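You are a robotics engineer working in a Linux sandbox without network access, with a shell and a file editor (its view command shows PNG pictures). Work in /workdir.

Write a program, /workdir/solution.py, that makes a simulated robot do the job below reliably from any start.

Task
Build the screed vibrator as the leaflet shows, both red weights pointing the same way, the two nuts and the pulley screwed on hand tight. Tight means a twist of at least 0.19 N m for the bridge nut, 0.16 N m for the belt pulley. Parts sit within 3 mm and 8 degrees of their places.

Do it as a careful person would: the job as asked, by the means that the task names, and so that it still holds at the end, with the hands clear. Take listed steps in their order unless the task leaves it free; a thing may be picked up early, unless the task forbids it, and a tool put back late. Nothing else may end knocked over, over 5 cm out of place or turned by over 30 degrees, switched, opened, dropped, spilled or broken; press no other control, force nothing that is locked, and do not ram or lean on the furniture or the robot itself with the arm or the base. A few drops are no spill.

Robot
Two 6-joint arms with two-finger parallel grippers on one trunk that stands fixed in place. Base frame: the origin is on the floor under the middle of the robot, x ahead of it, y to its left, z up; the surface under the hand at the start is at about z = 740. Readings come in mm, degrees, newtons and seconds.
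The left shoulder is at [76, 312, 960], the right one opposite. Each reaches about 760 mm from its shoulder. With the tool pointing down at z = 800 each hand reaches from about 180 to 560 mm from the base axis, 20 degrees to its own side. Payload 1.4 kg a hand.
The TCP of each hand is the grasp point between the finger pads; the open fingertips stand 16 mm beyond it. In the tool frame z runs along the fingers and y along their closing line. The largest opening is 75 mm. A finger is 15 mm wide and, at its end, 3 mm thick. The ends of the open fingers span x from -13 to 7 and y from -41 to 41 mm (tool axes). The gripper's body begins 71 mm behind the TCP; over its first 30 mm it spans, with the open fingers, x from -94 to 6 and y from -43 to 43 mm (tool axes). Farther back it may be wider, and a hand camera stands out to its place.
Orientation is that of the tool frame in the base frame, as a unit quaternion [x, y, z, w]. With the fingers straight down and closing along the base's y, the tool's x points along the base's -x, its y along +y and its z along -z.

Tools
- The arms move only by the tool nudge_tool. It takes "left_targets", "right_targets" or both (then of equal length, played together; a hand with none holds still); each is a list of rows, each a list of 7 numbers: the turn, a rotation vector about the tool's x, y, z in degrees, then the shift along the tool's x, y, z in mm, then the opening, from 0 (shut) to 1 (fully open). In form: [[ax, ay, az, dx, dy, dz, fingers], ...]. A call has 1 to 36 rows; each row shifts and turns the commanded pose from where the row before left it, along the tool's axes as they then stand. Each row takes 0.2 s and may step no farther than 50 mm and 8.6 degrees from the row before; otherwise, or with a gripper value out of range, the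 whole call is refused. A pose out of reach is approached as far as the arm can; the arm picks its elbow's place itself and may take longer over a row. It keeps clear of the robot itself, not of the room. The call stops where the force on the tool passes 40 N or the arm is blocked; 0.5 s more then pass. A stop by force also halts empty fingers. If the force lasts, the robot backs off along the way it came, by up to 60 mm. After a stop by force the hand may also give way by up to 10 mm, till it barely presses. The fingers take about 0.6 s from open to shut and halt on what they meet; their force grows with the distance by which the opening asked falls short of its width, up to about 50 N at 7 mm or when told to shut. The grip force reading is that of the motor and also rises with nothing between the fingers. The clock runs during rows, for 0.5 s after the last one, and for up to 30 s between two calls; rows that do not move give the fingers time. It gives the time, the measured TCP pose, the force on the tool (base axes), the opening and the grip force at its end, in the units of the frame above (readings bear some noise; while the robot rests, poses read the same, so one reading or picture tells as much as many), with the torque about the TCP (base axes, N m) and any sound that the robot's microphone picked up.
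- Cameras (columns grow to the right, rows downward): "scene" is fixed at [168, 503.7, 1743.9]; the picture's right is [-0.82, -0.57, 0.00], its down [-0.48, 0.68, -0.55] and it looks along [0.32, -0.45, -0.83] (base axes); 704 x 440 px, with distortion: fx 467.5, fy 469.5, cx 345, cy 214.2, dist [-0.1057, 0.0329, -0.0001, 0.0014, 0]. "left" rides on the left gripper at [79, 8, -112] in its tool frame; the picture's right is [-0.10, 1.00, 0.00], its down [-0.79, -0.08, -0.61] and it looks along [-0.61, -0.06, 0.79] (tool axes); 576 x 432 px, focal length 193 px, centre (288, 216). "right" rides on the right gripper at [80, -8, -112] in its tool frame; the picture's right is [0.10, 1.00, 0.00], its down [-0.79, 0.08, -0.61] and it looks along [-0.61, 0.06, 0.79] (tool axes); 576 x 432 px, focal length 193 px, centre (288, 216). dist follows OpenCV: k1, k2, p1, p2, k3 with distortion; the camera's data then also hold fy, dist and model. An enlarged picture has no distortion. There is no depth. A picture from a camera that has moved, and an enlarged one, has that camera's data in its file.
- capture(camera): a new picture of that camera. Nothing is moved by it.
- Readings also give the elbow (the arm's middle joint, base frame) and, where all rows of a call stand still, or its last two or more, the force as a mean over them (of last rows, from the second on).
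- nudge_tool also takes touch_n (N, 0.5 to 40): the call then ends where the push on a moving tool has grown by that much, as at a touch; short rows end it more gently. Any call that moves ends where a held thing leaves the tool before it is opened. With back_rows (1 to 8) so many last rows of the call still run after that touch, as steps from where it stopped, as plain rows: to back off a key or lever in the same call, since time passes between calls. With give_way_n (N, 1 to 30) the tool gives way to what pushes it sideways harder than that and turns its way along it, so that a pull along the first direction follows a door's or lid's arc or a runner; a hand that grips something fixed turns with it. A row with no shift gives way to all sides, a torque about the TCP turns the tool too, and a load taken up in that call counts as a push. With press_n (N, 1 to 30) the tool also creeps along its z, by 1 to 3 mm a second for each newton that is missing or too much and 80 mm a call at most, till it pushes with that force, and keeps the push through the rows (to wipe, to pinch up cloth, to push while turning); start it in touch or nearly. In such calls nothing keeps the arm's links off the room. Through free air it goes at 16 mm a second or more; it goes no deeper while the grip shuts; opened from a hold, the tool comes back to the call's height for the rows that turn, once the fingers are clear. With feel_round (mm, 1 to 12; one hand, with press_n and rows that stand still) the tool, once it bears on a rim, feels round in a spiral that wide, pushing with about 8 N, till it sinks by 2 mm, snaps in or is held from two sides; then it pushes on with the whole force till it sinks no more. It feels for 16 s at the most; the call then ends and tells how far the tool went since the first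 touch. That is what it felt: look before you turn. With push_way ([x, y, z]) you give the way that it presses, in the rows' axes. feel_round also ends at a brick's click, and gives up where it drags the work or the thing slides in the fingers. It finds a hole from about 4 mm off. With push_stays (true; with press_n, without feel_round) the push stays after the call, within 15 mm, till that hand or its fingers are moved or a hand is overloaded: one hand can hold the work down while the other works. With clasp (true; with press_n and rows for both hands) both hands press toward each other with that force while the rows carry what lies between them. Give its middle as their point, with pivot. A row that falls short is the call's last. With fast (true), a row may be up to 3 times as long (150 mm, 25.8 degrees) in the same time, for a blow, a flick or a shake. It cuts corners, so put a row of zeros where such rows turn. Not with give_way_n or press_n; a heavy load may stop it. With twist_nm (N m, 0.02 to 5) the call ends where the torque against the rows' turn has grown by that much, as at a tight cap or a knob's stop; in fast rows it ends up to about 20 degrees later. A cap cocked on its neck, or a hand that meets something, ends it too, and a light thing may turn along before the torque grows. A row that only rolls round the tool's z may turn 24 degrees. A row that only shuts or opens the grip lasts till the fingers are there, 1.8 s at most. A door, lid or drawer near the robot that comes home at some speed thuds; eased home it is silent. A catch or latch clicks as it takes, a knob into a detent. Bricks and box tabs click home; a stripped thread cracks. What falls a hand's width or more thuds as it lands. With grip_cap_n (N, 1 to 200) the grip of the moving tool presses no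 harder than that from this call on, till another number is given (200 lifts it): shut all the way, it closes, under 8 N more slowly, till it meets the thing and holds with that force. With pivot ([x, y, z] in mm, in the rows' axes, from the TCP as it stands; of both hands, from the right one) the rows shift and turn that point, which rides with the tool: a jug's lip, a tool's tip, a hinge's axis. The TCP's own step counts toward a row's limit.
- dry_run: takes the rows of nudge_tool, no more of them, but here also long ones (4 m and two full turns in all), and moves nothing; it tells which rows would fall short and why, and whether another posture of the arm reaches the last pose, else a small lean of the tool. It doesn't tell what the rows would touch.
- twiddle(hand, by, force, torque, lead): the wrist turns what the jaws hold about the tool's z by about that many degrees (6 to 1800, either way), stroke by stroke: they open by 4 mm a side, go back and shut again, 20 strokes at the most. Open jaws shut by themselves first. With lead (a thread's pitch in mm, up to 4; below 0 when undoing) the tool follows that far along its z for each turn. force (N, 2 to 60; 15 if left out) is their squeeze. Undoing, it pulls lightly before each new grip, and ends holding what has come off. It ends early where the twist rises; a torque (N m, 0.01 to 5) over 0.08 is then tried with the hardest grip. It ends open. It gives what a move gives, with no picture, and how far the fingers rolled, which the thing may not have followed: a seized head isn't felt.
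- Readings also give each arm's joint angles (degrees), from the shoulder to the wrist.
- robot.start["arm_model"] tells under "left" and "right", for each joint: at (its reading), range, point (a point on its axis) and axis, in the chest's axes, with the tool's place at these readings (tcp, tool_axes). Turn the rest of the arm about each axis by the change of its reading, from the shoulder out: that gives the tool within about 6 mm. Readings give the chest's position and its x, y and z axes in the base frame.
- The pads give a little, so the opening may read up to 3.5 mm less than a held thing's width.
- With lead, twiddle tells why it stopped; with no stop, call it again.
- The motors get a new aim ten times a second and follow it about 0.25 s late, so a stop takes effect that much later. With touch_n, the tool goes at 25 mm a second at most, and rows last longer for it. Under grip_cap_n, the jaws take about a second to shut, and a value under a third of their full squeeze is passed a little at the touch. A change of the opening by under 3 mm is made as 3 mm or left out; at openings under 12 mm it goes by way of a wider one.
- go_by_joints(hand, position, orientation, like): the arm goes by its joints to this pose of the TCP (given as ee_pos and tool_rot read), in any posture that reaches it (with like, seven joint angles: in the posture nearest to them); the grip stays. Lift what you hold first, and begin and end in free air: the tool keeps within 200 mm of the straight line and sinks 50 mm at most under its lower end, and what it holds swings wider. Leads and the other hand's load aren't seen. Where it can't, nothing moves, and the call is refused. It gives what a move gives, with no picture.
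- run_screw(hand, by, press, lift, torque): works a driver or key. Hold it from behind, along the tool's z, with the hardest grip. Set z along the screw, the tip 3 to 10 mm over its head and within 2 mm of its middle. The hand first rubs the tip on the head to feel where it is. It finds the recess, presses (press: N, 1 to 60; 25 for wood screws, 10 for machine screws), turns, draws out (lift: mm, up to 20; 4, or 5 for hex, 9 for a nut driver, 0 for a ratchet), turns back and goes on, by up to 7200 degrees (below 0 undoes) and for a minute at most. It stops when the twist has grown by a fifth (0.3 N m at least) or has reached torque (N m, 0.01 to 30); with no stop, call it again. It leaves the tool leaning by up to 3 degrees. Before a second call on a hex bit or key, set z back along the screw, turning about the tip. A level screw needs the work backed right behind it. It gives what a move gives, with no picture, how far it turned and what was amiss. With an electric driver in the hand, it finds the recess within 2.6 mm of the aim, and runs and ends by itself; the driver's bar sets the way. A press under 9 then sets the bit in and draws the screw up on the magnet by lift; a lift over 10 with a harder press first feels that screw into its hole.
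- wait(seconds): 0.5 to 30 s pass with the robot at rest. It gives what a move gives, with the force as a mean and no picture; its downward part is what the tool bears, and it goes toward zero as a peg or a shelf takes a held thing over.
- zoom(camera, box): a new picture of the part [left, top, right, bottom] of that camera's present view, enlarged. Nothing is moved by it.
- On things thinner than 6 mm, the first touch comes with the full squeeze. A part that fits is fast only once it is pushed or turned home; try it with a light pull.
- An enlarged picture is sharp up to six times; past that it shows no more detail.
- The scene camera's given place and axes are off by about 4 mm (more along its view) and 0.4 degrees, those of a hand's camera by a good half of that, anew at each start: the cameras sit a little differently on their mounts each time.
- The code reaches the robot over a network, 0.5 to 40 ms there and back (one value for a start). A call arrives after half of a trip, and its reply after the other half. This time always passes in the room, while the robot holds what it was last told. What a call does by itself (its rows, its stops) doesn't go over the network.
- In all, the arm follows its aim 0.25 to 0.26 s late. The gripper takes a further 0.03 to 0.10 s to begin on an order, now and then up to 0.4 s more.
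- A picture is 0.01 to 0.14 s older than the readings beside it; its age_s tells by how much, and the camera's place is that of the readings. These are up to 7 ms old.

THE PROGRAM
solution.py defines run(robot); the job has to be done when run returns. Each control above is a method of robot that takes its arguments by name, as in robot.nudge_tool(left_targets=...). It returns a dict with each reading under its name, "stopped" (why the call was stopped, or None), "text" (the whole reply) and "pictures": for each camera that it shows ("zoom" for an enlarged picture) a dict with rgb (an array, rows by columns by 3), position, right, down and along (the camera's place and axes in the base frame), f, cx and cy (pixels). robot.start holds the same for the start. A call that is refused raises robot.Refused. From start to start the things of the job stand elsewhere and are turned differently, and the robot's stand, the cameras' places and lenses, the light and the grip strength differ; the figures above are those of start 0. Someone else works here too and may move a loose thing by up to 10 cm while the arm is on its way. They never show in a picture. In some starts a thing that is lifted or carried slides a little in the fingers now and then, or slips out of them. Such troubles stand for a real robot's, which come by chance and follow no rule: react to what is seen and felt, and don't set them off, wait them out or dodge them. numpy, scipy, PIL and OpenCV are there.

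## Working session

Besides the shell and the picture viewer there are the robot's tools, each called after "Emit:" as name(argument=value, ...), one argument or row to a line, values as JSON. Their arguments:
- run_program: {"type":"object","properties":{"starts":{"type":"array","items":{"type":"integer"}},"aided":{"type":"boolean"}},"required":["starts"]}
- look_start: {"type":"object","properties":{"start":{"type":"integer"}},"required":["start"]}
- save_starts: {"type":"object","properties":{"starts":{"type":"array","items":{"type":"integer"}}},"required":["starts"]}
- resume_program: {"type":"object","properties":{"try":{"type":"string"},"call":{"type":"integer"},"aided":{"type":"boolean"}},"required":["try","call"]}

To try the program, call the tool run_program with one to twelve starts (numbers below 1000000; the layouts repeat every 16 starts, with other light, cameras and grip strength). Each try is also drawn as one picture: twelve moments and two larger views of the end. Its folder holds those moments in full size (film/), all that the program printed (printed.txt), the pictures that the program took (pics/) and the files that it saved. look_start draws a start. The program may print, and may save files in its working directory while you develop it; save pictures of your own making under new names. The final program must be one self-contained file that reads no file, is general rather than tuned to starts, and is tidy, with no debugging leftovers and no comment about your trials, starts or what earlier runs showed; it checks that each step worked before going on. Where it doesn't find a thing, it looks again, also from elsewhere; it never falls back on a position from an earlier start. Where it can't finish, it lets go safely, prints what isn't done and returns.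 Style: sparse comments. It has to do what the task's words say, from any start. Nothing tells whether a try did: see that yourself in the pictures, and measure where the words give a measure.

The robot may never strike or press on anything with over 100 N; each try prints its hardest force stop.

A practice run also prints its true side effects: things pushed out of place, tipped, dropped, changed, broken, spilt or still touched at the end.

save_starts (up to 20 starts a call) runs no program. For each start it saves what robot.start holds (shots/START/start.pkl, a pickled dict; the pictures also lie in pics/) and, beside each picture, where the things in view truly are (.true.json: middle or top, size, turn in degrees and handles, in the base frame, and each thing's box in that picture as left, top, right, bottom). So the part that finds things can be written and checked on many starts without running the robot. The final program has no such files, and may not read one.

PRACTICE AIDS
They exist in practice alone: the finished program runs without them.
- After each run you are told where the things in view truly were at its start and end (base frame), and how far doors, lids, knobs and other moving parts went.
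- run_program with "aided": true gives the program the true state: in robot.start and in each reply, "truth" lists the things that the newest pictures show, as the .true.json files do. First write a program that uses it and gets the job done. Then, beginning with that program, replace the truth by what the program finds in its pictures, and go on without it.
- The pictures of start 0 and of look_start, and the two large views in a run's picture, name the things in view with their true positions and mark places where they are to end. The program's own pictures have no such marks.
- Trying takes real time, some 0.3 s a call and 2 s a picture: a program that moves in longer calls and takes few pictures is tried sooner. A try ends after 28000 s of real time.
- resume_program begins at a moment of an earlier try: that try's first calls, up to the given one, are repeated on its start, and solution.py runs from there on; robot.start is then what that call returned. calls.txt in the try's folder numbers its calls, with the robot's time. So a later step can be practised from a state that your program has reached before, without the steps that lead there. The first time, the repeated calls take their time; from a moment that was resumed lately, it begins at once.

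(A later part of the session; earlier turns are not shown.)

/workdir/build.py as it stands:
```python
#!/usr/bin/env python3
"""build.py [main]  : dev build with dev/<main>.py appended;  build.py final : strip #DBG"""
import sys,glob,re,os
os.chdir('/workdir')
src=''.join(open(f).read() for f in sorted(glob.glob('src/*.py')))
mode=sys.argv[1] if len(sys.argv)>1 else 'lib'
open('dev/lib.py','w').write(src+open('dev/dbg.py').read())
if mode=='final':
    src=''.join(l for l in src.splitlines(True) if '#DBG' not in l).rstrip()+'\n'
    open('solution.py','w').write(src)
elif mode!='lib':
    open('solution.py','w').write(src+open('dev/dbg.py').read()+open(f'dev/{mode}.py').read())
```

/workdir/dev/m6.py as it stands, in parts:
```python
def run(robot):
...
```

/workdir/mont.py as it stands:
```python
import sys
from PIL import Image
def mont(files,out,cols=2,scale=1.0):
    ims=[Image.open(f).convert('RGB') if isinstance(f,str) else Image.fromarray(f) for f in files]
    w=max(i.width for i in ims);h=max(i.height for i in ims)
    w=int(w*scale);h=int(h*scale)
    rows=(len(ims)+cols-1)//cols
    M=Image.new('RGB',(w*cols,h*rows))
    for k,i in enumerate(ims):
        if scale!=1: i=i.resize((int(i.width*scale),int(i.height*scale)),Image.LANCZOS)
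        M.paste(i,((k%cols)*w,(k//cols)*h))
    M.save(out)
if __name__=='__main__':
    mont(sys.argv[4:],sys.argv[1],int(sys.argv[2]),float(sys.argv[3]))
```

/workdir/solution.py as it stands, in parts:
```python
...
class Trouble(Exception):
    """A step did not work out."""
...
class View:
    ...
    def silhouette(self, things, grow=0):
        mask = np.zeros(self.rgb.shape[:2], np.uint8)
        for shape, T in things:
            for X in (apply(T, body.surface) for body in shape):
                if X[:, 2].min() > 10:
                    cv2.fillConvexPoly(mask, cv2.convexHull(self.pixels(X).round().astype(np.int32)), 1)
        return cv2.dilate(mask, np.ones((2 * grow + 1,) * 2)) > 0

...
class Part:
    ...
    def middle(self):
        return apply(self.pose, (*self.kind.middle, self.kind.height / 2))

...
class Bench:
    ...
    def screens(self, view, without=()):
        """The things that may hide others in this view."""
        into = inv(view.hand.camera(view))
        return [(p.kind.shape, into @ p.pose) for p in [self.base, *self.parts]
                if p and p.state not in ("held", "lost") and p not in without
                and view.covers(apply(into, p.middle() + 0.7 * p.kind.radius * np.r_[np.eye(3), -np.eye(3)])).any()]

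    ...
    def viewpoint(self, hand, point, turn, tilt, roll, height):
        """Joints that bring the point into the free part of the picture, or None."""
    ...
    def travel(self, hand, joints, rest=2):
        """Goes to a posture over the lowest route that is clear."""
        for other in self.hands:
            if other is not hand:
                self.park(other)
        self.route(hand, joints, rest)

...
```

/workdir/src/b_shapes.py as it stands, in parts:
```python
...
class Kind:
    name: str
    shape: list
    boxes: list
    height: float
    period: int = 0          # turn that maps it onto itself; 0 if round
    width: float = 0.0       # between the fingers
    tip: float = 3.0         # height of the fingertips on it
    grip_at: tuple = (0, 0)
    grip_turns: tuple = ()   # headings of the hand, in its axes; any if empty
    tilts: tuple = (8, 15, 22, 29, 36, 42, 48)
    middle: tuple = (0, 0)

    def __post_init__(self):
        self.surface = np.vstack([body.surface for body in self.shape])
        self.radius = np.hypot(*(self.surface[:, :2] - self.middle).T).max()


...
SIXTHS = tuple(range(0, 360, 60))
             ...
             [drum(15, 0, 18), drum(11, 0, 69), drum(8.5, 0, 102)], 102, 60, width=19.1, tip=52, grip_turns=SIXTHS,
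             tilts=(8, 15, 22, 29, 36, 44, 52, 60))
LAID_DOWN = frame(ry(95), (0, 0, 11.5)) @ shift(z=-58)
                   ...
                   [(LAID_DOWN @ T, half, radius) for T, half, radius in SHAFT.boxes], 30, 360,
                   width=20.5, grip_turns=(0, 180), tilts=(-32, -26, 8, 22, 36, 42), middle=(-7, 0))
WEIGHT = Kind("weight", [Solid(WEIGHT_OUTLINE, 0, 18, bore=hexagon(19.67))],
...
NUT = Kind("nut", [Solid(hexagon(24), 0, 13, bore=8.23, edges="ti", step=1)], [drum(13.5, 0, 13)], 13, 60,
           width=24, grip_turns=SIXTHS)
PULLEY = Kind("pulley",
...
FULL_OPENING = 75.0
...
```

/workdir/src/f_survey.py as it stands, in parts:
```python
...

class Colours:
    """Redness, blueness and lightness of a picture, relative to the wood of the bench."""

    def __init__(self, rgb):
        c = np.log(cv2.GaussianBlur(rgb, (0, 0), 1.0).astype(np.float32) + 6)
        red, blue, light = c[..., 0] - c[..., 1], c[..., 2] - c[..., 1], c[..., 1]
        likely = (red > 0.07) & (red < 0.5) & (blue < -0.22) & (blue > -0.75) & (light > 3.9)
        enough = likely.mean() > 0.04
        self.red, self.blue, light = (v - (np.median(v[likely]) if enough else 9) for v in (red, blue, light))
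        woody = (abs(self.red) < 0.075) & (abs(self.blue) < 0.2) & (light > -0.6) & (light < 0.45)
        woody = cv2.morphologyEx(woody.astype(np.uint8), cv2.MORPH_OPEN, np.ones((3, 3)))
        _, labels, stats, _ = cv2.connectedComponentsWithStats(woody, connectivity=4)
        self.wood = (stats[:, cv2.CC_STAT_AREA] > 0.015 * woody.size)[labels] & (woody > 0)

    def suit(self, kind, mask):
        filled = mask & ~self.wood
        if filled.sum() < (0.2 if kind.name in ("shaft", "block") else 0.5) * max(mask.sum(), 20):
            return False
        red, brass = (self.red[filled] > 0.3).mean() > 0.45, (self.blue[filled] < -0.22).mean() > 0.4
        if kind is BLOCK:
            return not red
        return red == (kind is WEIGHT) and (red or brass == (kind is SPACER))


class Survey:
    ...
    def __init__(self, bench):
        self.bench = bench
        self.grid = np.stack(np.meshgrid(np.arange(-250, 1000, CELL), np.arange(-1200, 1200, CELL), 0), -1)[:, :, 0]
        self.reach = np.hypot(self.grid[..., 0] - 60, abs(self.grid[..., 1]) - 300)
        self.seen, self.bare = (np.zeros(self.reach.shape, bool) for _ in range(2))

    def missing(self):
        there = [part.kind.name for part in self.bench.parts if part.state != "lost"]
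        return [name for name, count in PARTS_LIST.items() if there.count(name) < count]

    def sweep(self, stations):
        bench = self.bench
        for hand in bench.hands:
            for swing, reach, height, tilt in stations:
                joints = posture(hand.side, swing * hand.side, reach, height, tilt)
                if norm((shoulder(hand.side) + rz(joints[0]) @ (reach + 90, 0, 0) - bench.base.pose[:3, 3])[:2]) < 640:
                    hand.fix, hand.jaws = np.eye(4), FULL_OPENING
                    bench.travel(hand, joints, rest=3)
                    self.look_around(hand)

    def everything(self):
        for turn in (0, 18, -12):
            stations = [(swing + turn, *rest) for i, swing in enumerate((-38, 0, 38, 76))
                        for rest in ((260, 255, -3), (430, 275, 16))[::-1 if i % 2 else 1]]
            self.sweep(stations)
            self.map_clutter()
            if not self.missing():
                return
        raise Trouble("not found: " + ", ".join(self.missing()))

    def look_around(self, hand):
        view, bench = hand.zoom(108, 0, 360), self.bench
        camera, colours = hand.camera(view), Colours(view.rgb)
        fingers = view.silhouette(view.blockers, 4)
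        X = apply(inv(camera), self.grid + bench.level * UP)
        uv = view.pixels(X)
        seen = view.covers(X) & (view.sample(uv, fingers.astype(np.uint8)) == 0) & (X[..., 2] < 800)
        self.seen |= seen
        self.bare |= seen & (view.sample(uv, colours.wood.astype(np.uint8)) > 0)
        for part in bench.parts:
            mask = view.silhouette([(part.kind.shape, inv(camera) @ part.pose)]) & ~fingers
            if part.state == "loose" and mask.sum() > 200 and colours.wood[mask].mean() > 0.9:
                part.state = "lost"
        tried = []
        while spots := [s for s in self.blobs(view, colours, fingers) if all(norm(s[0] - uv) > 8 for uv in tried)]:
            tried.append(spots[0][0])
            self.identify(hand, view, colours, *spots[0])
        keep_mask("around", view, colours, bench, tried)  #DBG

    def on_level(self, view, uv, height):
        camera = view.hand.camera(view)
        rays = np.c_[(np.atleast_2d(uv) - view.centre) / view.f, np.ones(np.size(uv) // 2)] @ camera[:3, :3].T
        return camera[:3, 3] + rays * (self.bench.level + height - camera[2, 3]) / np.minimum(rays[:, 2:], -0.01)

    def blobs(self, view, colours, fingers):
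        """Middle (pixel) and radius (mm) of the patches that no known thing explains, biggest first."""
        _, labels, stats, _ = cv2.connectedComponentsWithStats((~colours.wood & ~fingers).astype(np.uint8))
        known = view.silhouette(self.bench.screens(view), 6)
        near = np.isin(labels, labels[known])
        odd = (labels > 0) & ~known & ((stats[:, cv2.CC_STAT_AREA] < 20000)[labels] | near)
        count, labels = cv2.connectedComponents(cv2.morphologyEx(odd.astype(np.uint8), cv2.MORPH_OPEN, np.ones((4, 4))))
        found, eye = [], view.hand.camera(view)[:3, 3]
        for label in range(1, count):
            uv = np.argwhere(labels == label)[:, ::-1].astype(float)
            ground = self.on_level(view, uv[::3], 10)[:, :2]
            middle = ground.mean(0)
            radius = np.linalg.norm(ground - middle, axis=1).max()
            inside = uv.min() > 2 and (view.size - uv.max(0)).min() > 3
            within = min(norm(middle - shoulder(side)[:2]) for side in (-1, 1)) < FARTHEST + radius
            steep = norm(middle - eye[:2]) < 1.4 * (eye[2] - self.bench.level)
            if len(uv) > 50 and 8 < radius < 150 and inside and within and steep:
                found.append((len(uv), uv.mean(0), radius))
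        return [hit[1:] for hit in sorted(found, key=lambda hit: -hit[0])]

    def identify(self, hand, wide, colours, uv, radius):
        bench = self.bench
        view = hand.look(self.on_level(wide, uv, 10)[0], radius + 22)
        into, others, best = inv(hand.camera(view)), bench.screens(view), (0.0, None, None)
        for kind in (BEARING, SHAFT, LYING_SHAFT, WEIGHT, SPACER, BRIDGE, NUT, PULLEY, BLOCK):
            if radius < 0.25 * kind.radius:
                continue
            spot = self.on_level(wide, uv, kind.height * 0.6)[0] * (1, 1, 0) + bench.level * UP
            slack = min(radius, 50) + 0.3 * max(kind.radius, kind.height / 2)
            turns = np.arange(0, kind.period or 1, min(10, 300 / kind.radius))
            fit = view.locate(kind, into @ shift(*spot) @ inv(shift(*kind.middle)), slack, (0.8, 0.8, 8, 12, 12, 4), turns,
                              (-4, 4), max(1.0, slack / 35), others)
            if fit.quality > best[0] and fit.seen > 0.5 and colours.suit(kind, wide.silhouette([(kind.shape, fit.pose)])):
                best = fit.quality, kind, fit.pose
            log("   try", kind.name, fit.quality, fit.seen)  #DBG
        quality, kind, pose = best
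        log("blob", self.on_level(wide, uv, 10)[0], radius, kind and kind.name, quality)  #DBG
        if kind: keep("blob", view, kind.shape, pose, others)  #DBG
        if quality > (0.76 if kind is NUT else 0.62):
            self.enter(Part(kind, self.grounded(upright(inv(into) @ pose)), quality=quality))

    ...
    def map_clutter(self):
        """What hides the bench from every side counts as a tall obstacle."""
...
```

```bash
cd /workdir; ls runs/044_start4/k | tr '\n' ' '; python3 mont.py v/a.jpg 3 0.62 $(ls runs/044_start4/k/*_around.jpg | sed -n '1,6p;9,11p')
```

```text
0010_fingers.jpg 0011_base.jpg 0013_base.jpg 0015_base.jpg 0017_base.jpg 0019_base.jpg 0021_base.jpg 0023_base.jpg 0026_fingers.jpg 0027_base.jpg 0029_base.jpg 0031_base.jpg 0033_base.jpg 0035_base.jpg 0037_base.jpg 0039_base.jpg 0043_blob.jpg 0044_blob.jpg 0045_blob.jpg 0046_blob.jpg 0047_blob.jpg 0048_around.jpg 0048_blob.jpg 0051_around.jpg 0051_blob.jpg 0054_blob.jpg 0055_around.jpg 0055_blob.jpg 0057_around.jpg 0059_around.jpg 0061_around.jpg 0064_around.jpg 0067_around.jpg 0067_blob.jpg 0070_around.jpg 0070_blob.jpg 0072_around.jpg 0074_around.jpg 0078_around.jpg 0078_blob.jpg 0081_around.jpg 0081_blob.jpg 0084_around.jpg 0084_blob.jpg 0086_around.jpg 0089_around.jpg 0089_blob.jpg 0092_around.jpg 0095_around.jpg 0095_blob.jpg 0097_around.jpg 0099_around.jpg 0102_around.jpg 0104_around.jpg 0106_around.jpg 0108_around.jpg 0110_around.jpg 0112_around.jpg 0115_around.jpg 0115_blob.jpg 0118_around.jpg 0120_around.jpg 0122_around.jpg 0124_around.jpg 0126_around.jpg 0128_around.jpg map.png 
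```

View /workdir/v/a.jpg

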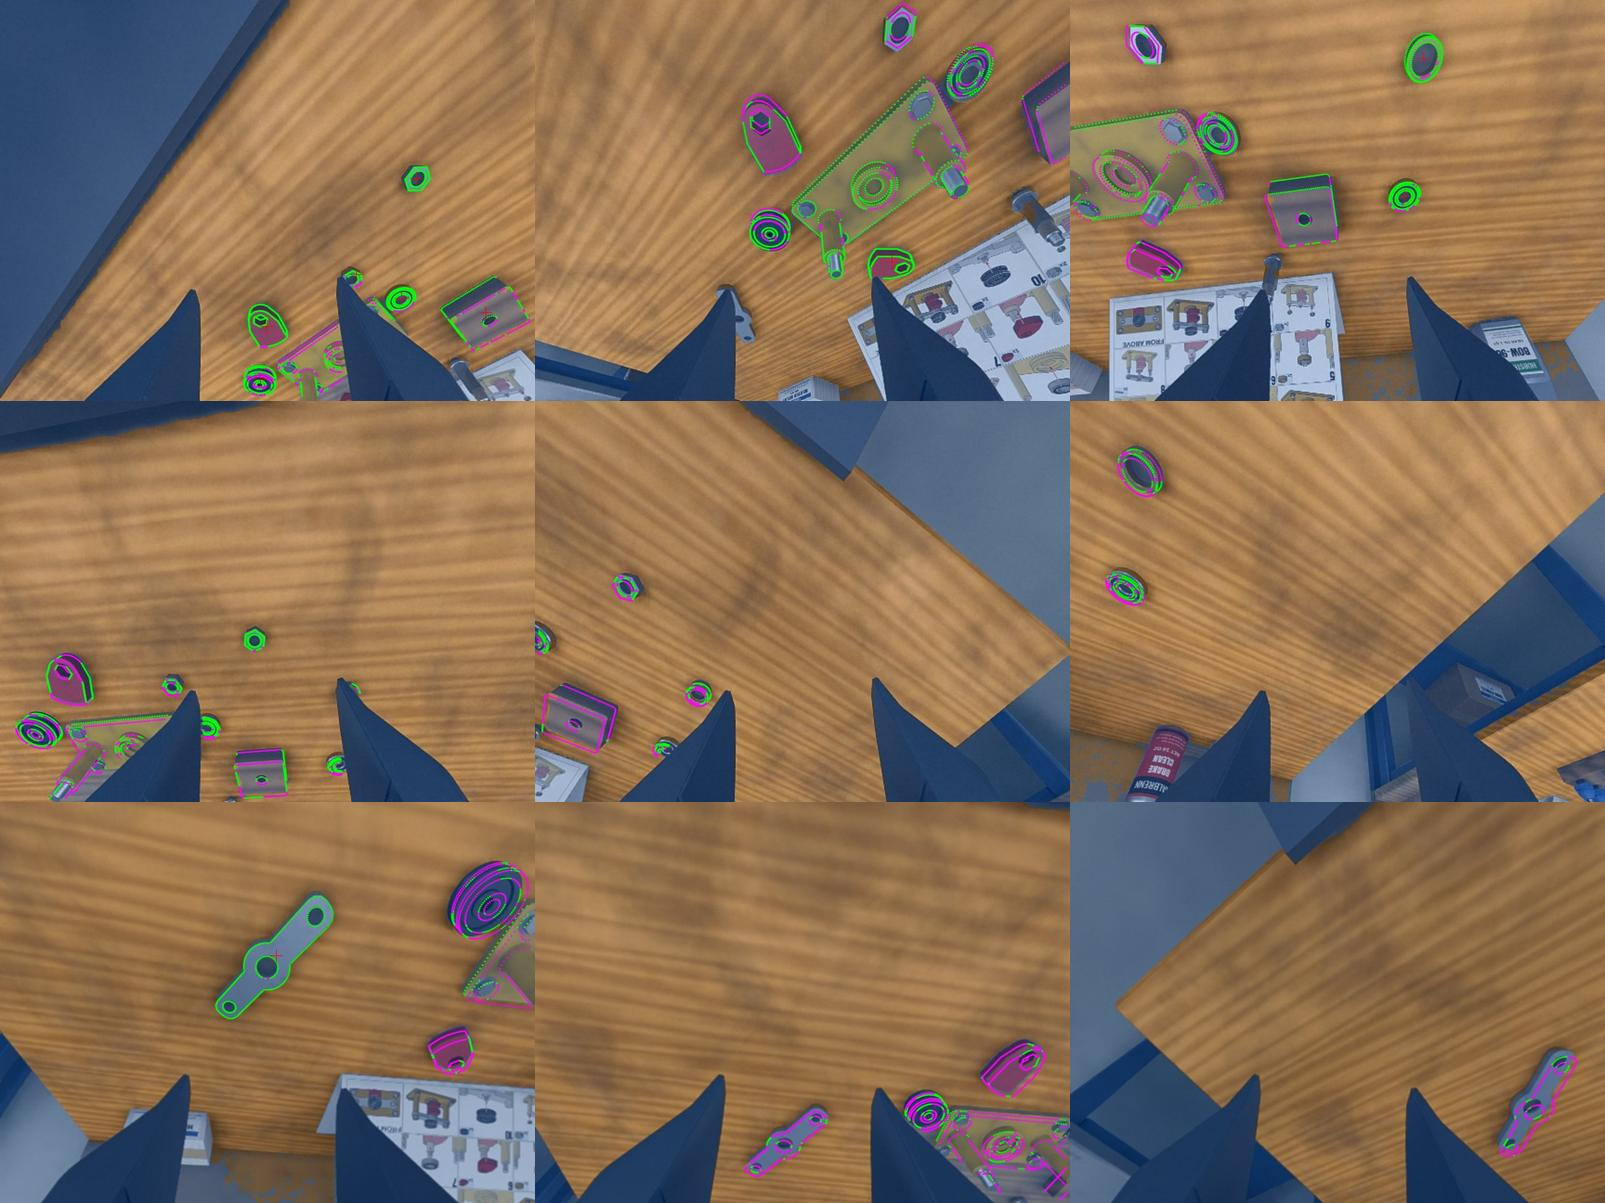

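```bash
cd /workdir; cat > dev/ed.py <<'E'
def sub(f,a,b,n=1):
    f='/workdir/'+f; s=open(f).read(); assert a in s,(f,a); open(f,'w').write(s.replace(a,b,n))
def span(f,a,b,new):
    """replace from the start of a up to (not including) b; b=None -> to the end"""
    f='/workdir/'+f; s=open(f).read(); i=s.index(a); j=len(s) if b is None else s.index(b,i+1); open(f,'w').write(s[:i]+new+s[j:])
E
python3 - <<'E'
import sys; sys.path.insert(0,'dev')
from ed import *
f='src/f_survey.py'
span(f,'        _, labels, stats, _ = cv2.connectedComponentsWithStats((~colours.wood & ~fingers)','        count, labels = cv2.connectedComponents(cv2.morph','''        odd = (~colours.wood | fingers) & ~view.silhouette(self.bench.screens(view), 6)
        _, labels, stats, _ = cv2.connectedComponentsWithStats(odd.astype(np.uint8))
        big = (odd & (stats[:, cv2.CC_STAT_AREA] > 20000)[labels]).astype(np.uint8)
        bulk = cv2.dilate(cv2.erode(big, round_kernel(self.bulk)), round_kernel(self.bulk + 12))
        odd &= ~fingers & (bulk == 0)
''')
sub(f,'''class Colours:''','''def round_kernel(size):
    return cv2.getStructuringElement(cv2.MORPH_ELLIPSE, (size, size))


class Colours:''')
sub(f,'''for _ in range(2))
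''','''for _ in range(2))
        self.bulk = 41    # pixels; narrower things are split off the big patches
''')
span(f,'    def everything(self):','    def look_around','''    def everything(self):
        for turn, self.bulk in ((0, 41), (18, 81), (-12, 61), (8, 101)):
            stations = [(swing + turn, *rest) for i, swing in enumerate((-38, 0, 38, 76))
                        for rest in ((260, 255, -3), (430, 275, 16))[::-1 if i % 2 else 1]]
            self.sweep(stations)
            self.map_clutter()
            if not self.missing():
                return
        raise Trouble("not found: " + ", ".join(self.missing()))

    def search(self, hand):
        """Looks for the lost parts, first around where they were."""
        bench = self.bench
        for part in bench.parts:
            for turn, tilt, height, self.bulk in ((0, 10, 190, 61), (35, 10, 230, 101), (-35, 10, 230, 81), (0, 0, 280, 41)):
                if part.state != "lost" or part.kind.name not in self.missing():
                    break
                place = (*part.middle()[:2], bench.level)
                for looker in sorted(bench.hands, key=lambda h: h is not hand):
                    joints = bench.viewpoint(looker, np.array(place), turn, tilt, 0, height)
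                    if joints is not None and self.visit(looker, joints):
                        break
        if self.missing():
            self.everything()

    def visit(self, hand, joints):
        hand.fix, hand.jaws = np.eye(4), FULL_OPENING
        try:
            self.bench.travel(hand, joints, rest=3)
        except Trouble:
            return False
        self.look_around(hand)
        return True

''')
span(f,'                    hand.fix, hand.jaws = np.eye(4), FULL_OPENING\n                    bench.travel','\n    def everything','''                    self.visit(hand, joints)
''')
sub(f,'10)[0], radius + 22)','10)[0], max(radius + 22, 70))')
sub(f,'0.3 * max(kind.radius, kind.height / 2)','0.3 * max(kind.radius, kind.height)')
sub(f,'quality > (0.76 if kind is NUT else 0.62):','kind and quality > kind.sure:')
f='src/b_shapes.py'
sub(f,'''    middle: tuple = (0, 0)
''','''    middle: tuple = (0, 0)
    sure: float = 0.62       # quality of a fit that identifies it
''')
sub(f,'tilts=(8, 15, 22, 29, 36, 44, 52, 60))','tilts=(8, 15, 22, 29, 36, 44, 52, 60), sure=0.55)')
sub(f,'width=24, grip_turns=SIXTHS)','width=24, tip=4, grip_turns=SIXTHS, sure=0.76)')
sub(f,'middle=(-7, 0))','middle=(-7, 0), sure=0.58)')
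E
python3 build.py m6;  python3 -c "import ast;ast.parse(open('solution.py').read())"
```

```text
(no output)
```

Emit:
run_program(
  starts=[4,8,9,12,13,14,15,6,0],
)

```text
start 4: the program ran to its end; ended at 122 s after 74 calls; force stops 0; side effects: none; picture: runs/045_start4/film.png
truly, at the start (base frame, mm): sealed bearing middle [497.0, 176.0, 746.0], turned -120.0 degrees; vibrator shaft middle [681.0, 179.0, 791.0], turned 63.0 degrees; eccentric weight middle [394.0, 1.0, 749.0], turned 71.0 degrees; brass spacer middle [462.0, 392.0, 746.0], turned 53.0 degrees; eccentric weight middle [657.0, -5.0, 749.0], turned -47.0 degrees; sealed bearing middle [598.0, 382.0, 746.0], turned -3.0 degrees; bearing bridge middle [560.0, -299.0, 747.0], turned 142.0 degrees; bridge nut middle [420.0, 145.0, 746.0], turned -128.0 degrees; bridge nut middle [367.0, 271.0, 746.0], turned 77.0 degrees; belt pulley middle [475.0, -94.0, 750.0], turned 122.0 degrees
truly, at the end (base frame, mm): sealed bearing middle [497.0, 176.0, 746.0], turned -120.0 degrees; vibrator shaft middle [681.0, 179.0, 791.0], turned 63.0 degrees; eccentric weight middle [394.0, 1.0, 749.0], turned 71.0 degrees; brass spacer middle [462.0, 392.0, 746.0], turned 53.0 degrees; eccentric weight middle [657.0, -5.0, 749.0], turned -47.0 degrees; sealed bearing middle [598.0, 382.0, 746.0], turned -3.0 degrees; bearing bridge middle [560.0, -299.0, 747.0], turned 142.0 degrees; bridge nut middle [420.0, 145.0, 746.0], turned -128.0 degrees; bridge nut middle [367.0, 271.0, 746.0], turned 77.0 degrees; belt pulley middle [475.0, -94.0, 750.0], turned 122.0 degrees
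STATE s0 call 40
[74] clutter 24
STATE s1 call 74
base [525.44  56.76 740.77] 74 21 149 [7, 7]
blo(600,258)0.82 wei(398,6)0.99 pul(479,-88)0.82 nut(365,276)1.00 bea(497,183)0.92 nut(422,151)0.97 wei(664,3)0.95 sha(685,188)0.82 spa(461,400)0.85 bea(596,392)0.84 bri(569,-295)1.00

start 8: the program ran to its end; ended at 130 s after 77 calls; force stops 0; side effects: none; picture: runs/045_start8/film.png
truly, at the start (base frame, mm): sealed bearing middle [526.0, 279.0, 746.0], turned -175.0 degrees; vibrator shaft middle [459.0, 431.0, 791.0], turned 7.0 degrees; eccentric weight middle [325.0, -32.0, 749.0], turned 148.0 degrees; brass spacer middle [521.0, 143.0, 746.0], turned 95.0 degrees; eccentric weight middle [425.0, -67.0, 749.0], turned 112.0 degrees; sealed bearing middle [619.0, 83.0, 746.0], turned 47.0 degrees; bearing bridge middle [597.0, -154.0, 747.0], turned -27.0 degrees; bridge nut middle [393.0, 56.0, 746.0], turned 110.0 degrees; bridge nut middle [405.0, 349.0, 746.0], turned -148.0 degrees; belt pulley middle [414.0, -350.0, 750.0], turned -84.0 degrees
truly, at the end (base frame, mm): sealed bearing middle [526.0, 279.0, 746.0], turned -175.0 degrees; vibrator shaft middle [459.0, 431.0, 791.0], turned 7.0 degrees; eccentric weight middle [325.0, -32.0, 749.0], turned 148.0 degrees; brass spacer middle [521.0, 143.0, 746.0], turned 95.0 degrees; eccentric weight middle [425.0, -67.0, 749.0], turned 112.0 degrees; sealed bearing middle [619.0, 83.0, 746.0], turned 47.0 degrees; bearing bridge middle [597.0, -154.0, 747.0], turned -27.0 degrees; bridge nut middle [393.0, 56.0, 746.0], turned 110.0 degrees; bridge nut middle [405.0, 349.0, 746.0], turned -148.0 degrees; belt pulley middle [414.0, -350.0, 750.0], turned -84.0 degrees
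STATE s0 call 40
[77] clutter 25
STATE s1 call 77
base [524.45 -12.39 740.49] 77 24 160 [7, 7]
blo(607,186)0.89 wei(327,-40)0.97 wei(427,-77)1.00 bea(533,267)0.91 nut(396,46)1.00 spa(528,132)0.84 pul(413,-360)0.83 bea(624,70)0.89 bri(600,-167)1.00 sha(472,423)0.87 nut(413,342)1.00

start 9: the program ran to its end; ended at 121 s after 72 calls; force stops 0; side effects: none; picture: runs/045_start9/film.png
truly, at the start (base frame, mm): sealed bearing middle [483.0, 30.0, 746.0], turned 27.0 degrees; vibrator shaft middle [600.0, -133.0, 791.0], turned -96.0 degrees; eccentric weight middle [369.0, -232.0, 749.0], turned -180.0 degrees; brass spacer middle [346.0, 289.0, 746.0], turned -15.0 degrees; eccentric weight middle [569.0, -250.0, 749.0], turned -1.0 degrees; sealed bearing middle [624.0, 329.0, 746.0], turned -16.0 degrees; bearing bridge middle [671.0, -350.0, 747.0], turned -95.0 degrees; bridge nut middle [412.0, 98.0, 746.0], turned 22.0 degrees; bridge nut middle [443.0, 176.0, 746.0], turned -142.0 degrees; belt pulley middle [541.0, -519.0, 750.0], turned 124.0 degrees
truly, at the end (base frame, mm): sealed bearing middle [483.0, 30.0, 746.0], turned 27.0 degrees; vibrator shaft middle [600.0, -133.0, 791.0], turned -96.0 degrees; brass spacer middle [346.0, 289.0, 746.0], turned -15.0 degrees; eccentric weight middle [569.0, -250.0, 749.0], turned -1.0 degrees; sealed bearing middle [624.0, 329.0, 746.0], turned -16.0 degrees; bearing bridge middle [671.0, -350.0, 747.0], turned -95.0 degrees; bridge nut middle [412.0, 98.0, 746.0], turned 22.0 degrees; bridge nut middle [443.0, 176.0, 746.0], turned -142.0 degrees; belt pulley middle [541.0, -519.0, 750.0], turned 124.0 degrees
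STATE s0 call 40
[72] clutter 27
STATE s1 call 72
base [ 524.24 -110.48  739.59] 72 21 144 [7, 7]
spa(357,283)0.90 bea(488,21)0.91 nut(419,91)1.00 nut(452,169)1.00 blo(609,90)0.87 wei(371,-236)0.98 sha(604,-143)0.87 bea(635,320)0.88 wei(569,-261)0.95 pul(536,-532)0.81 bri(669,-366)1.00

start 12: the program ran to its end; ended at 124 s after 76 calls; force stops 0; side effects: none; picture: runs/045_start12/film.png
truly, at the start (base frame, mm): sealed bearing middle [506.0, 362.0, 746.0], turned -54.0 degrees; vibrator shaft middle [614.0, 397.0, 791.0], turned -159.0 degrees; eccentric weight middle [301.0, -119.0, 749.0], turned 25.0 degrees; brass spacer middle [582.0, 258.0, 746.0], turned -95.0 degrees; eccentric weight middle [500.0, 88.0, 749.0], turned 53.0 degrees; sealed bearing middle [379.0, 55.0, 746.0], turned 88.0 degrees; bearing bridge middle [509.0, -227.0, 747.0], turned -4.0 degrees; bridge nut middle [372.0, 261.0, 746.0], turned 102.0 degrees; bridge nut middle [481.0, 262.0, 746.0], turned -149.0 degrees; belt pulley middle [549.0, -325.0, 750.0], turned -119.0 degrees
truly, at the end (base frame, mm): sealed bearing middle [506.0, 362.0, 746.0], turned -54.0 degrees; vibrator shaft middle [614.0, 397.0, 791.0], turned -159.0 degrees; eccentric weight middle [301.0, -119.0, 749.0], turned 25.0 degrees; brass spacer middle [582.0, 258.0, 746.0], turned -95.0 degrees; eccentric weight middle [500.0, 88.0, 749.0], turned 53.0 degrees; sealed bearing middle [379.0, 55.0, 746.0], turned 88.0 degrees; bearing bridge middle [509.0, -227.0, 747.0], turned -4.0 degrees; bridge nut middle [372.0, 261.0, 746.0], turned 102.0 degrees; bridge nut middle [481.0, 262.0, 746.0], turned -149.0 degrees; belt pulley middle [549.0, -325.0, 750.0], turned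 -119.0 degrees
STATE s0 call 40
[76] clutter 24
STATE s1 call 76
base [523.41 -31.77 740.26] 76 24 148 [7, 7]
bea(373,67)0.90 spa(566,277)0.91 nut(358,273)1.00 wei(493,105)0.99 nut(465,277)0.94 blo(595,169)0.81 wei(305,-111)0.96 bri(516,-210)0.94 bea(489,382)0.88 sha(596,422)0.79 pul(562,-307)0.83

start 13: the program ran to its end; ended at 126 s after 77 calls; force stops 0; side effects: none; picture: runs/045_start13/film.png
truly, at the start (base frame, mm): sealed bearing middle [383.0, 136.0, 746.0], turned 75.0 degrees; vibrator shaft middle [672.0, 280.0, 791.0], turned 6.0 degrees; eccentric weight middle [393.0, -275.0, 749.0], turned 27.0 degrees; brass spacer middle [597.0, 64.0, 746.0], turned 162.0 degrees; eccentric weight middle [378.0, -127.0, 749.0], turned -145.0 degrees; sealed bearing middle [437.0, 60.0, 746.0], turned 177.0 degrees; bearing bridge middle [539.0, -236.0, 747.0], turned -9.0 degrees; bridge nut middle [763.0, 328.0, 746.0], turned -158.0 degrees; bridge nut middle [587.0, 244.0, 746.0], turned -126.0 degrees; belt pulley middle [603.0, -395.0, 750.0], turned -92.0 degrees
truly, at the end (base frame, mm): sealed bearing middle [383.0, 136.0, 746.0], turned 75.0 degrees; vibrator shaft middle [672.0, 280.0, 791.0], turned 6.0 degrees; eccentric weight middle [393.0, -275.0, 749.0], turned 27.0 degrees; brass spacer middle [597.0, 64.0, 746.0], turned 162.0 degrees; eccentric weight middle [378.0, -127.0, 749.0], turned -145.0 degrees; sealed bearing middle [437.0, 60.0, 746.0], turned 177.0 degrees; bearing bridge middle [539.0, -236.0, 747.0], turned -9.0 degrees; bridge nut middle [763.0, 328.0, 746.0], turned -158.0 degrees; bridge nut middle [587.0, 244.0, 746.0], turned -126.0 degrees; belt pulley middle [603.0, -395.0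, 750.0], turned -92.0 degrees
STATE s0 call 40
[77] clutter 25
STATE s1 call 77
base [523.28 -39.88 739.99] 77 26 163 [7, 7]
bea(379,145)0.92 bea(435,69)0.82 wei(379,-120)0.88 nut(582,256)0.98 blo(599,161)0.83 wei(401,-268)0.97 bri(546,-225)1.00 spa(597,76)0.85 sha(666,296)0.79 nut(757,346)0.85 pul(613,-386)0.80

start 14: the program ran to its end; ended at 123 s after 75 calls; force stops 0; side effects: none; picture: runs/045_start14/film.png
truly, at the start (base frame, mm): sealed bearing middle [421.0, 21.0, 746.0], turned 144.0 degrees; vibrator shaft middle [456.0, 237.0, 791.0], turned -6.0 degrees; eccentric weight middle [389.0, -260.0, 749.0], turned -90.0 degrees; brass spacer middle [449.0, 82.0, 746.0], turned 83.0 degrees; eccentric weight middle [269.0, -48.0, 749.0], turned 50.0 degrees; sealed bearing middle [482.0, 367.0, 746.0], turned 10.0 degrees; bearing bridge middle [641.0, -91.0, 747.0], turned 77.0 degrees; bridge nut middle [545.0, 452.0, 746.0], turned 161.0 degrees; bridge nut middle [509.0, 259.0, 746.0], turned -17.0 degrees; belt pulley middle [522.0, -249.0, 750.0], turned 141.0 degrees
truly, at the end (base frame, mm): sealed bearing middle [421.0, 21.0, 746.0], turned 144.0 degrees; vibrator shaft middle [456.0, 237.0, 791.0], turned -6.0 degrees; eccentric weight middle [389.0, -260.0, 749.0], turned -90.0 degrees; brass spacer middle [449.0, 82.0, 746.0], turned 83.0 degrees; eccentric weight middle [269.0, -48.0, 749.0], turned 50.0 degrees; sealed bearing middle [482.0, 367.0, 746.0], turned 10.0 degrees; bearing bridge middle [641.0, -91.0, 747.0], turned 77.0 degrees; bridge nut middle [545.0, 452.0, 746.0], turned 161.0 degrees; bridge nut middle [509.0, 259.0, 746.0], turned -17.0 degrees; belt pulley middle [522.0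, -249.0, 750.0], turned 141.0 degrees
STATE s0 call 40
[75] clutter 24
STATE s1 call 75
base [522.94  46.23 739.65] 75 23 151 [7, 7]
blo(602,246)0.81 wei(269,-51)0.99 bea(421,19)0.90 sha(457,234)0.81 spa(449,79)0.90 wei(392,-265)0.96 bri(644,-96)0.99 pul(525,-254)0.83 bea(485,366)0.90 nut(512,258)1.00 nut(548,451)1.00

start 15: the program crashed; ended at 223 s after 139 calls; force stops 0; side effects: none; picture: runs/045_start15/film.png
truly, at the start (base frame, mm): sealed bearing middle [372.0, 308.0, 746.0], turned 124.0 degrees; vibrator shaft middle [486.0, 400.0, 791.0], turned -115.0 degrees; eccentric weight middle [421.0, 133.0, 749.0], turned -112.0 degrees; brass spacer middle [39.0, 542.0, 746.0], turned 30.0 degrees; eccentric weight middle [613.0, 162.0, 749.0], turned 103.0 degrees; sealed bearing middle [159.0, 460.0, 746.0], turned 136.0 degrees; bearing bridge middle [575.0, 422.0, 747.0], turned 142.0 degrees; bridge nut middle [389.0, 528.0, 746.0], turned 71.0 degrees; bridge nut middle [471.0, 535.0, 746.0], turned -152.0 degrees; belt pulley middle [687.0, 102.0, 750.0], turned 19.0 degrees; shaft block middle [283.0, 636.0, 755.0], turned -45.0 degrees
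truly, at the end (base frame, mm): sealed bearing middle [372.0, 308.0, 746.0], turned 124.0 degrees; vibrator shaft middle [486.0, 400.0, 791.0], turned -115.0 degrees; eccentric weight middle [421.0, 133.0, 749.0], turned -112.0 degrees; brass spacer middle [39.0, 542.0, 746.0], turned 30.0 degrees; eccentric weight middle [613.0, 162.0, 749.0], turned 103.0 degrees; sealed bearing middle [159.0, 460.0, 746.0], turned 136.0 degrees; bearing bridge middle [575.0, 422.0, 747.0], turned 142.0 degrees; bridge nut middle [389.0, 528.0, 746.0], turned 71.0 degrees; bridge nut middle [471.0, 535.0, 746.0], turned -152.0 degrees; belt pulley middle [687.0, 102.0, 750.0], turned 19.0 degrees; shaft block middle [283.0, 636.0, 755.0], turned -45.0 degrees
STATE s0 call 28
[60] clutter 41
[86] clutter 48
[111] clutter 48
[139] clutter 51
STATE s1 call 139
base [365.4  436.83 740.43] 139 40 220 [5, 2]
bea(366,305)0.90 wei(415,129)1.00 wei(610,156)0.98 pul(684,96)0.85 bri(574,419)1.00 sha(480,395)0.73 nut(384,526)0.98 nut(466,533)0.99 bea(155,459)0.90 blo(281,637)0.86
Traceback (most recent call last):
  File "solution.py", line 1500, in run
    try: sv.everything()
         ~~~~~~~~~~~~~^^
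  File "solution.py", line 1054, in everything
    raise Trouble("not found: " + ", ".join(self.missing()))
<run_path>.Trouble: not found: spacer

start 6: the program ran to its end; ended at 170 s after 105 calls; force stops 0; side effects: none; picture: runs/045_start6/film.png
truly, at the start (base frame, mm): sealed bearing middle [368.0, 191.0, 746.0], turned 134.0 degrees; vibrator shaft middle [420.0, -145.0, 752.0], turned 179.0 degrees; eccentric weight middle [382.0, -125.0, 749.0], turned -11.0 degrees; brass spacer middle [368.0, -1.0, 746.0], turned 115.0 degrees; eccentric weight middle [472.0, -258.0, 749.0], turned -173.0 degrees; sealed bearing middle [450.0, 312.0, 746.0], turned 25.0 degrees; bearing bridge middle [671.0, -362.0, 747.0], turned 124.0 degrees; bridge nut middle [528.0, 19.0, 746.0], turned 22.0 degrees; bridge nut middle [458.0, 151.0, 746.0], turned -154.0 degrees; belt pulley middle [418.0, -514.0, 750.0], turned 7.0 degrees
truly, at the end (base frame, mm): sealed bearing middle [368.0, 191.0, 746.0], turned 134.0 degrees; vibrator shaft middle [420.0, -145.0, 752.0], turned 179.0 degrees; eccentric weight middle [382.0, -125.0, 749.0], turned -11.0 degrees; brass spacer middle [368.0, -1.0, 746.0], turned 115.0 degrees; eccentric weight middle [472.0, -258.0, 749.0], turned -173.0 degrees; sealed bearing middle [450.0, 312.0, 746.0], turned 25.0 degrees; bearing bridge middle [671.0, -362.0, 747.0], turned 124.0 degrees; bridge nut middle [528.0, 19.0, 746.0], turned 22.0 degrees; bridge nut middle [458.0, 151.0, 746.0], turned -154.0 degrees; belt pulley middle [418.0, -514.0, 750.0], turned 7.0 degrees
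STATE s0 call 40
[78] clutter 24
[105] clutter 24
STATE s1 call 105
base [ 526.39 -106.25  739.14] 105 42 200 [7, 7]
wei(386,-131)1.00 bea(459,307)0.95 bea(376,188)0.91 spa(373,-5)0.86 nut(466,147)0.97 blo(611,95)0.88 wei(478,-262)0.97 nut(538,15)0.99 bri(675,-372)1.00 pul(417,-521)0.81 sha(428,-150)0.66

start 0: the program ran to its end; ended at 122 s after 75 calls; force stops 0; side effects: none; picture: runs/045_start0/film.png
truly, at the start (base frame, mm): sealed bearing middle [527.0, 433.0, 746.0], turned -153.0 degrees; vibrator shaft middle [502.0, 280.0, 791.0], turned -90.0 degrees; eccentric weight middle [395.0, 4.0, 749.0], turned -145.0 degrees; brass spacer middle [337.0, 166.0, 746.0], turned -17.0 degrees; eccentric weight middle [433.0, -167.0, 749.0], turned 69.0 degrees; sealed bearing middle [712.0, 381.0, 746.0], turned 69.0 degrees; bearing bridge middle [572.0, -321.0, 747.0], turned 118.0 degrees; bridge nut middle [421.0, 115.0, 746.0], turned 77.0 degrees; bridge nut middle [514.0, 329.0, 746.0], turned 152.0 degrees; belt pulley middle [401.0, -424.0, 750.0], turned -50.0 degrees
truly, at the end (base frame, mm): sealed bearing middle [527.0, 433.0, 746.0], turned -153.0 degrees; vibrator shaft middle [502.0, 280.0, 791.0], turned -90.0 degrees; eccentric weight middle [395.0, 4.0, 749.0], turned -145.0 degrees; brass spacer middle [337.0, 166.0, 746.0], turned -17.0 degrees; eccentric weight middle [433.0, -167.0, 749.0], turned 69.0 degrees; sealed bearing middle [712.0, 381.0, 746.0], turned 69.0 degrees; bearing bridge middle [572.0, -321.0, 747.0], turned 118.0 degrees; bridge nut middle [421.0, 115.0, 746.0], turned 77.0 degrees; bridge nut middle [514.0, 329.0, 746.0], turned 152.0 degrees; belt pulley middle [401.0,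 -424.0, 750.0], turned -50.0 degrees
STATE s0 call 40
[75] clutter 25
STATE s1 call 75
base [517.68  40.93 740.42] 75 23 152 [7, 7]
sha(504,274)0.79 wei(390,-1)0.92 spa(336,163)0.82 nut(517,323)0.99 nut(419,110)0.99 wei(428,-175)0.99 blo(603,243)0.87 bea(533,427)0.91 bea(718,372)0.91 bri(560,-335)1.00 pul(381,-433)0.83
```

```bash
cd /workdir; python3 - <<'E'
import pickle,glob,subprocess
fs=sorted(glob.glob('runs/045_start15/k/*_around.jpg')); print(len(fs))
bl=sorted(glob.glob('runs/045_start15/k/*_blob.jpg')); print(bl)
subprocess.run(['python3','mont.py','v/a.jpg','3','0.55',*fs[4:8],*fs[14:19]])
E
```

```text
40
['runs/045_start15/k/0031_blob.jpg', 'runs/045_start15/k/0032_blob.jpg', 'runs/045_start15/k/0035_blob.jpg', 'runs/045_start15/k/0036_blob.jpg', 'runs/045_start15/k/0039_blob.jpg', 'runs/045_start15/k/0040_blob.jpg', 'runs/045_start15/k/0043_blob.jpg', 'runs/045_start15/k/0044_blob.jpg', 'runs/045_start15/k/0047_blob.jpg', 'runs/045_start15/k/0050_blob.jpg', 'runs/045_start15/k/0055_blob.jpg', 'runs/045_start15/k/0070_blob.jpg', 'runs/045_start15/k/0073_blob.jpg', 'runs/045_start15/k/0076_blob.jpg', 'runs/045_start15/k/0081_blob.jpg', 'runs/045_start15/k/0090_blob.jpg', 'runs/045_start15/k/0103_blob.jpg', 'runs/045_start15/k/0106_blob.jpg', 'runs/045_start15/k/0115_blob.jpg', 'runs/045_start15/k/0120_blob.jpg', 'runs/045_start15/k/0125_blob.jpg', 'runs/045_start15/k/0128_blob.jpg', 'runs/045_start15/k/0129_blob.jpg', 'runs/045_start15/k/0134_blob.jpg']
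```

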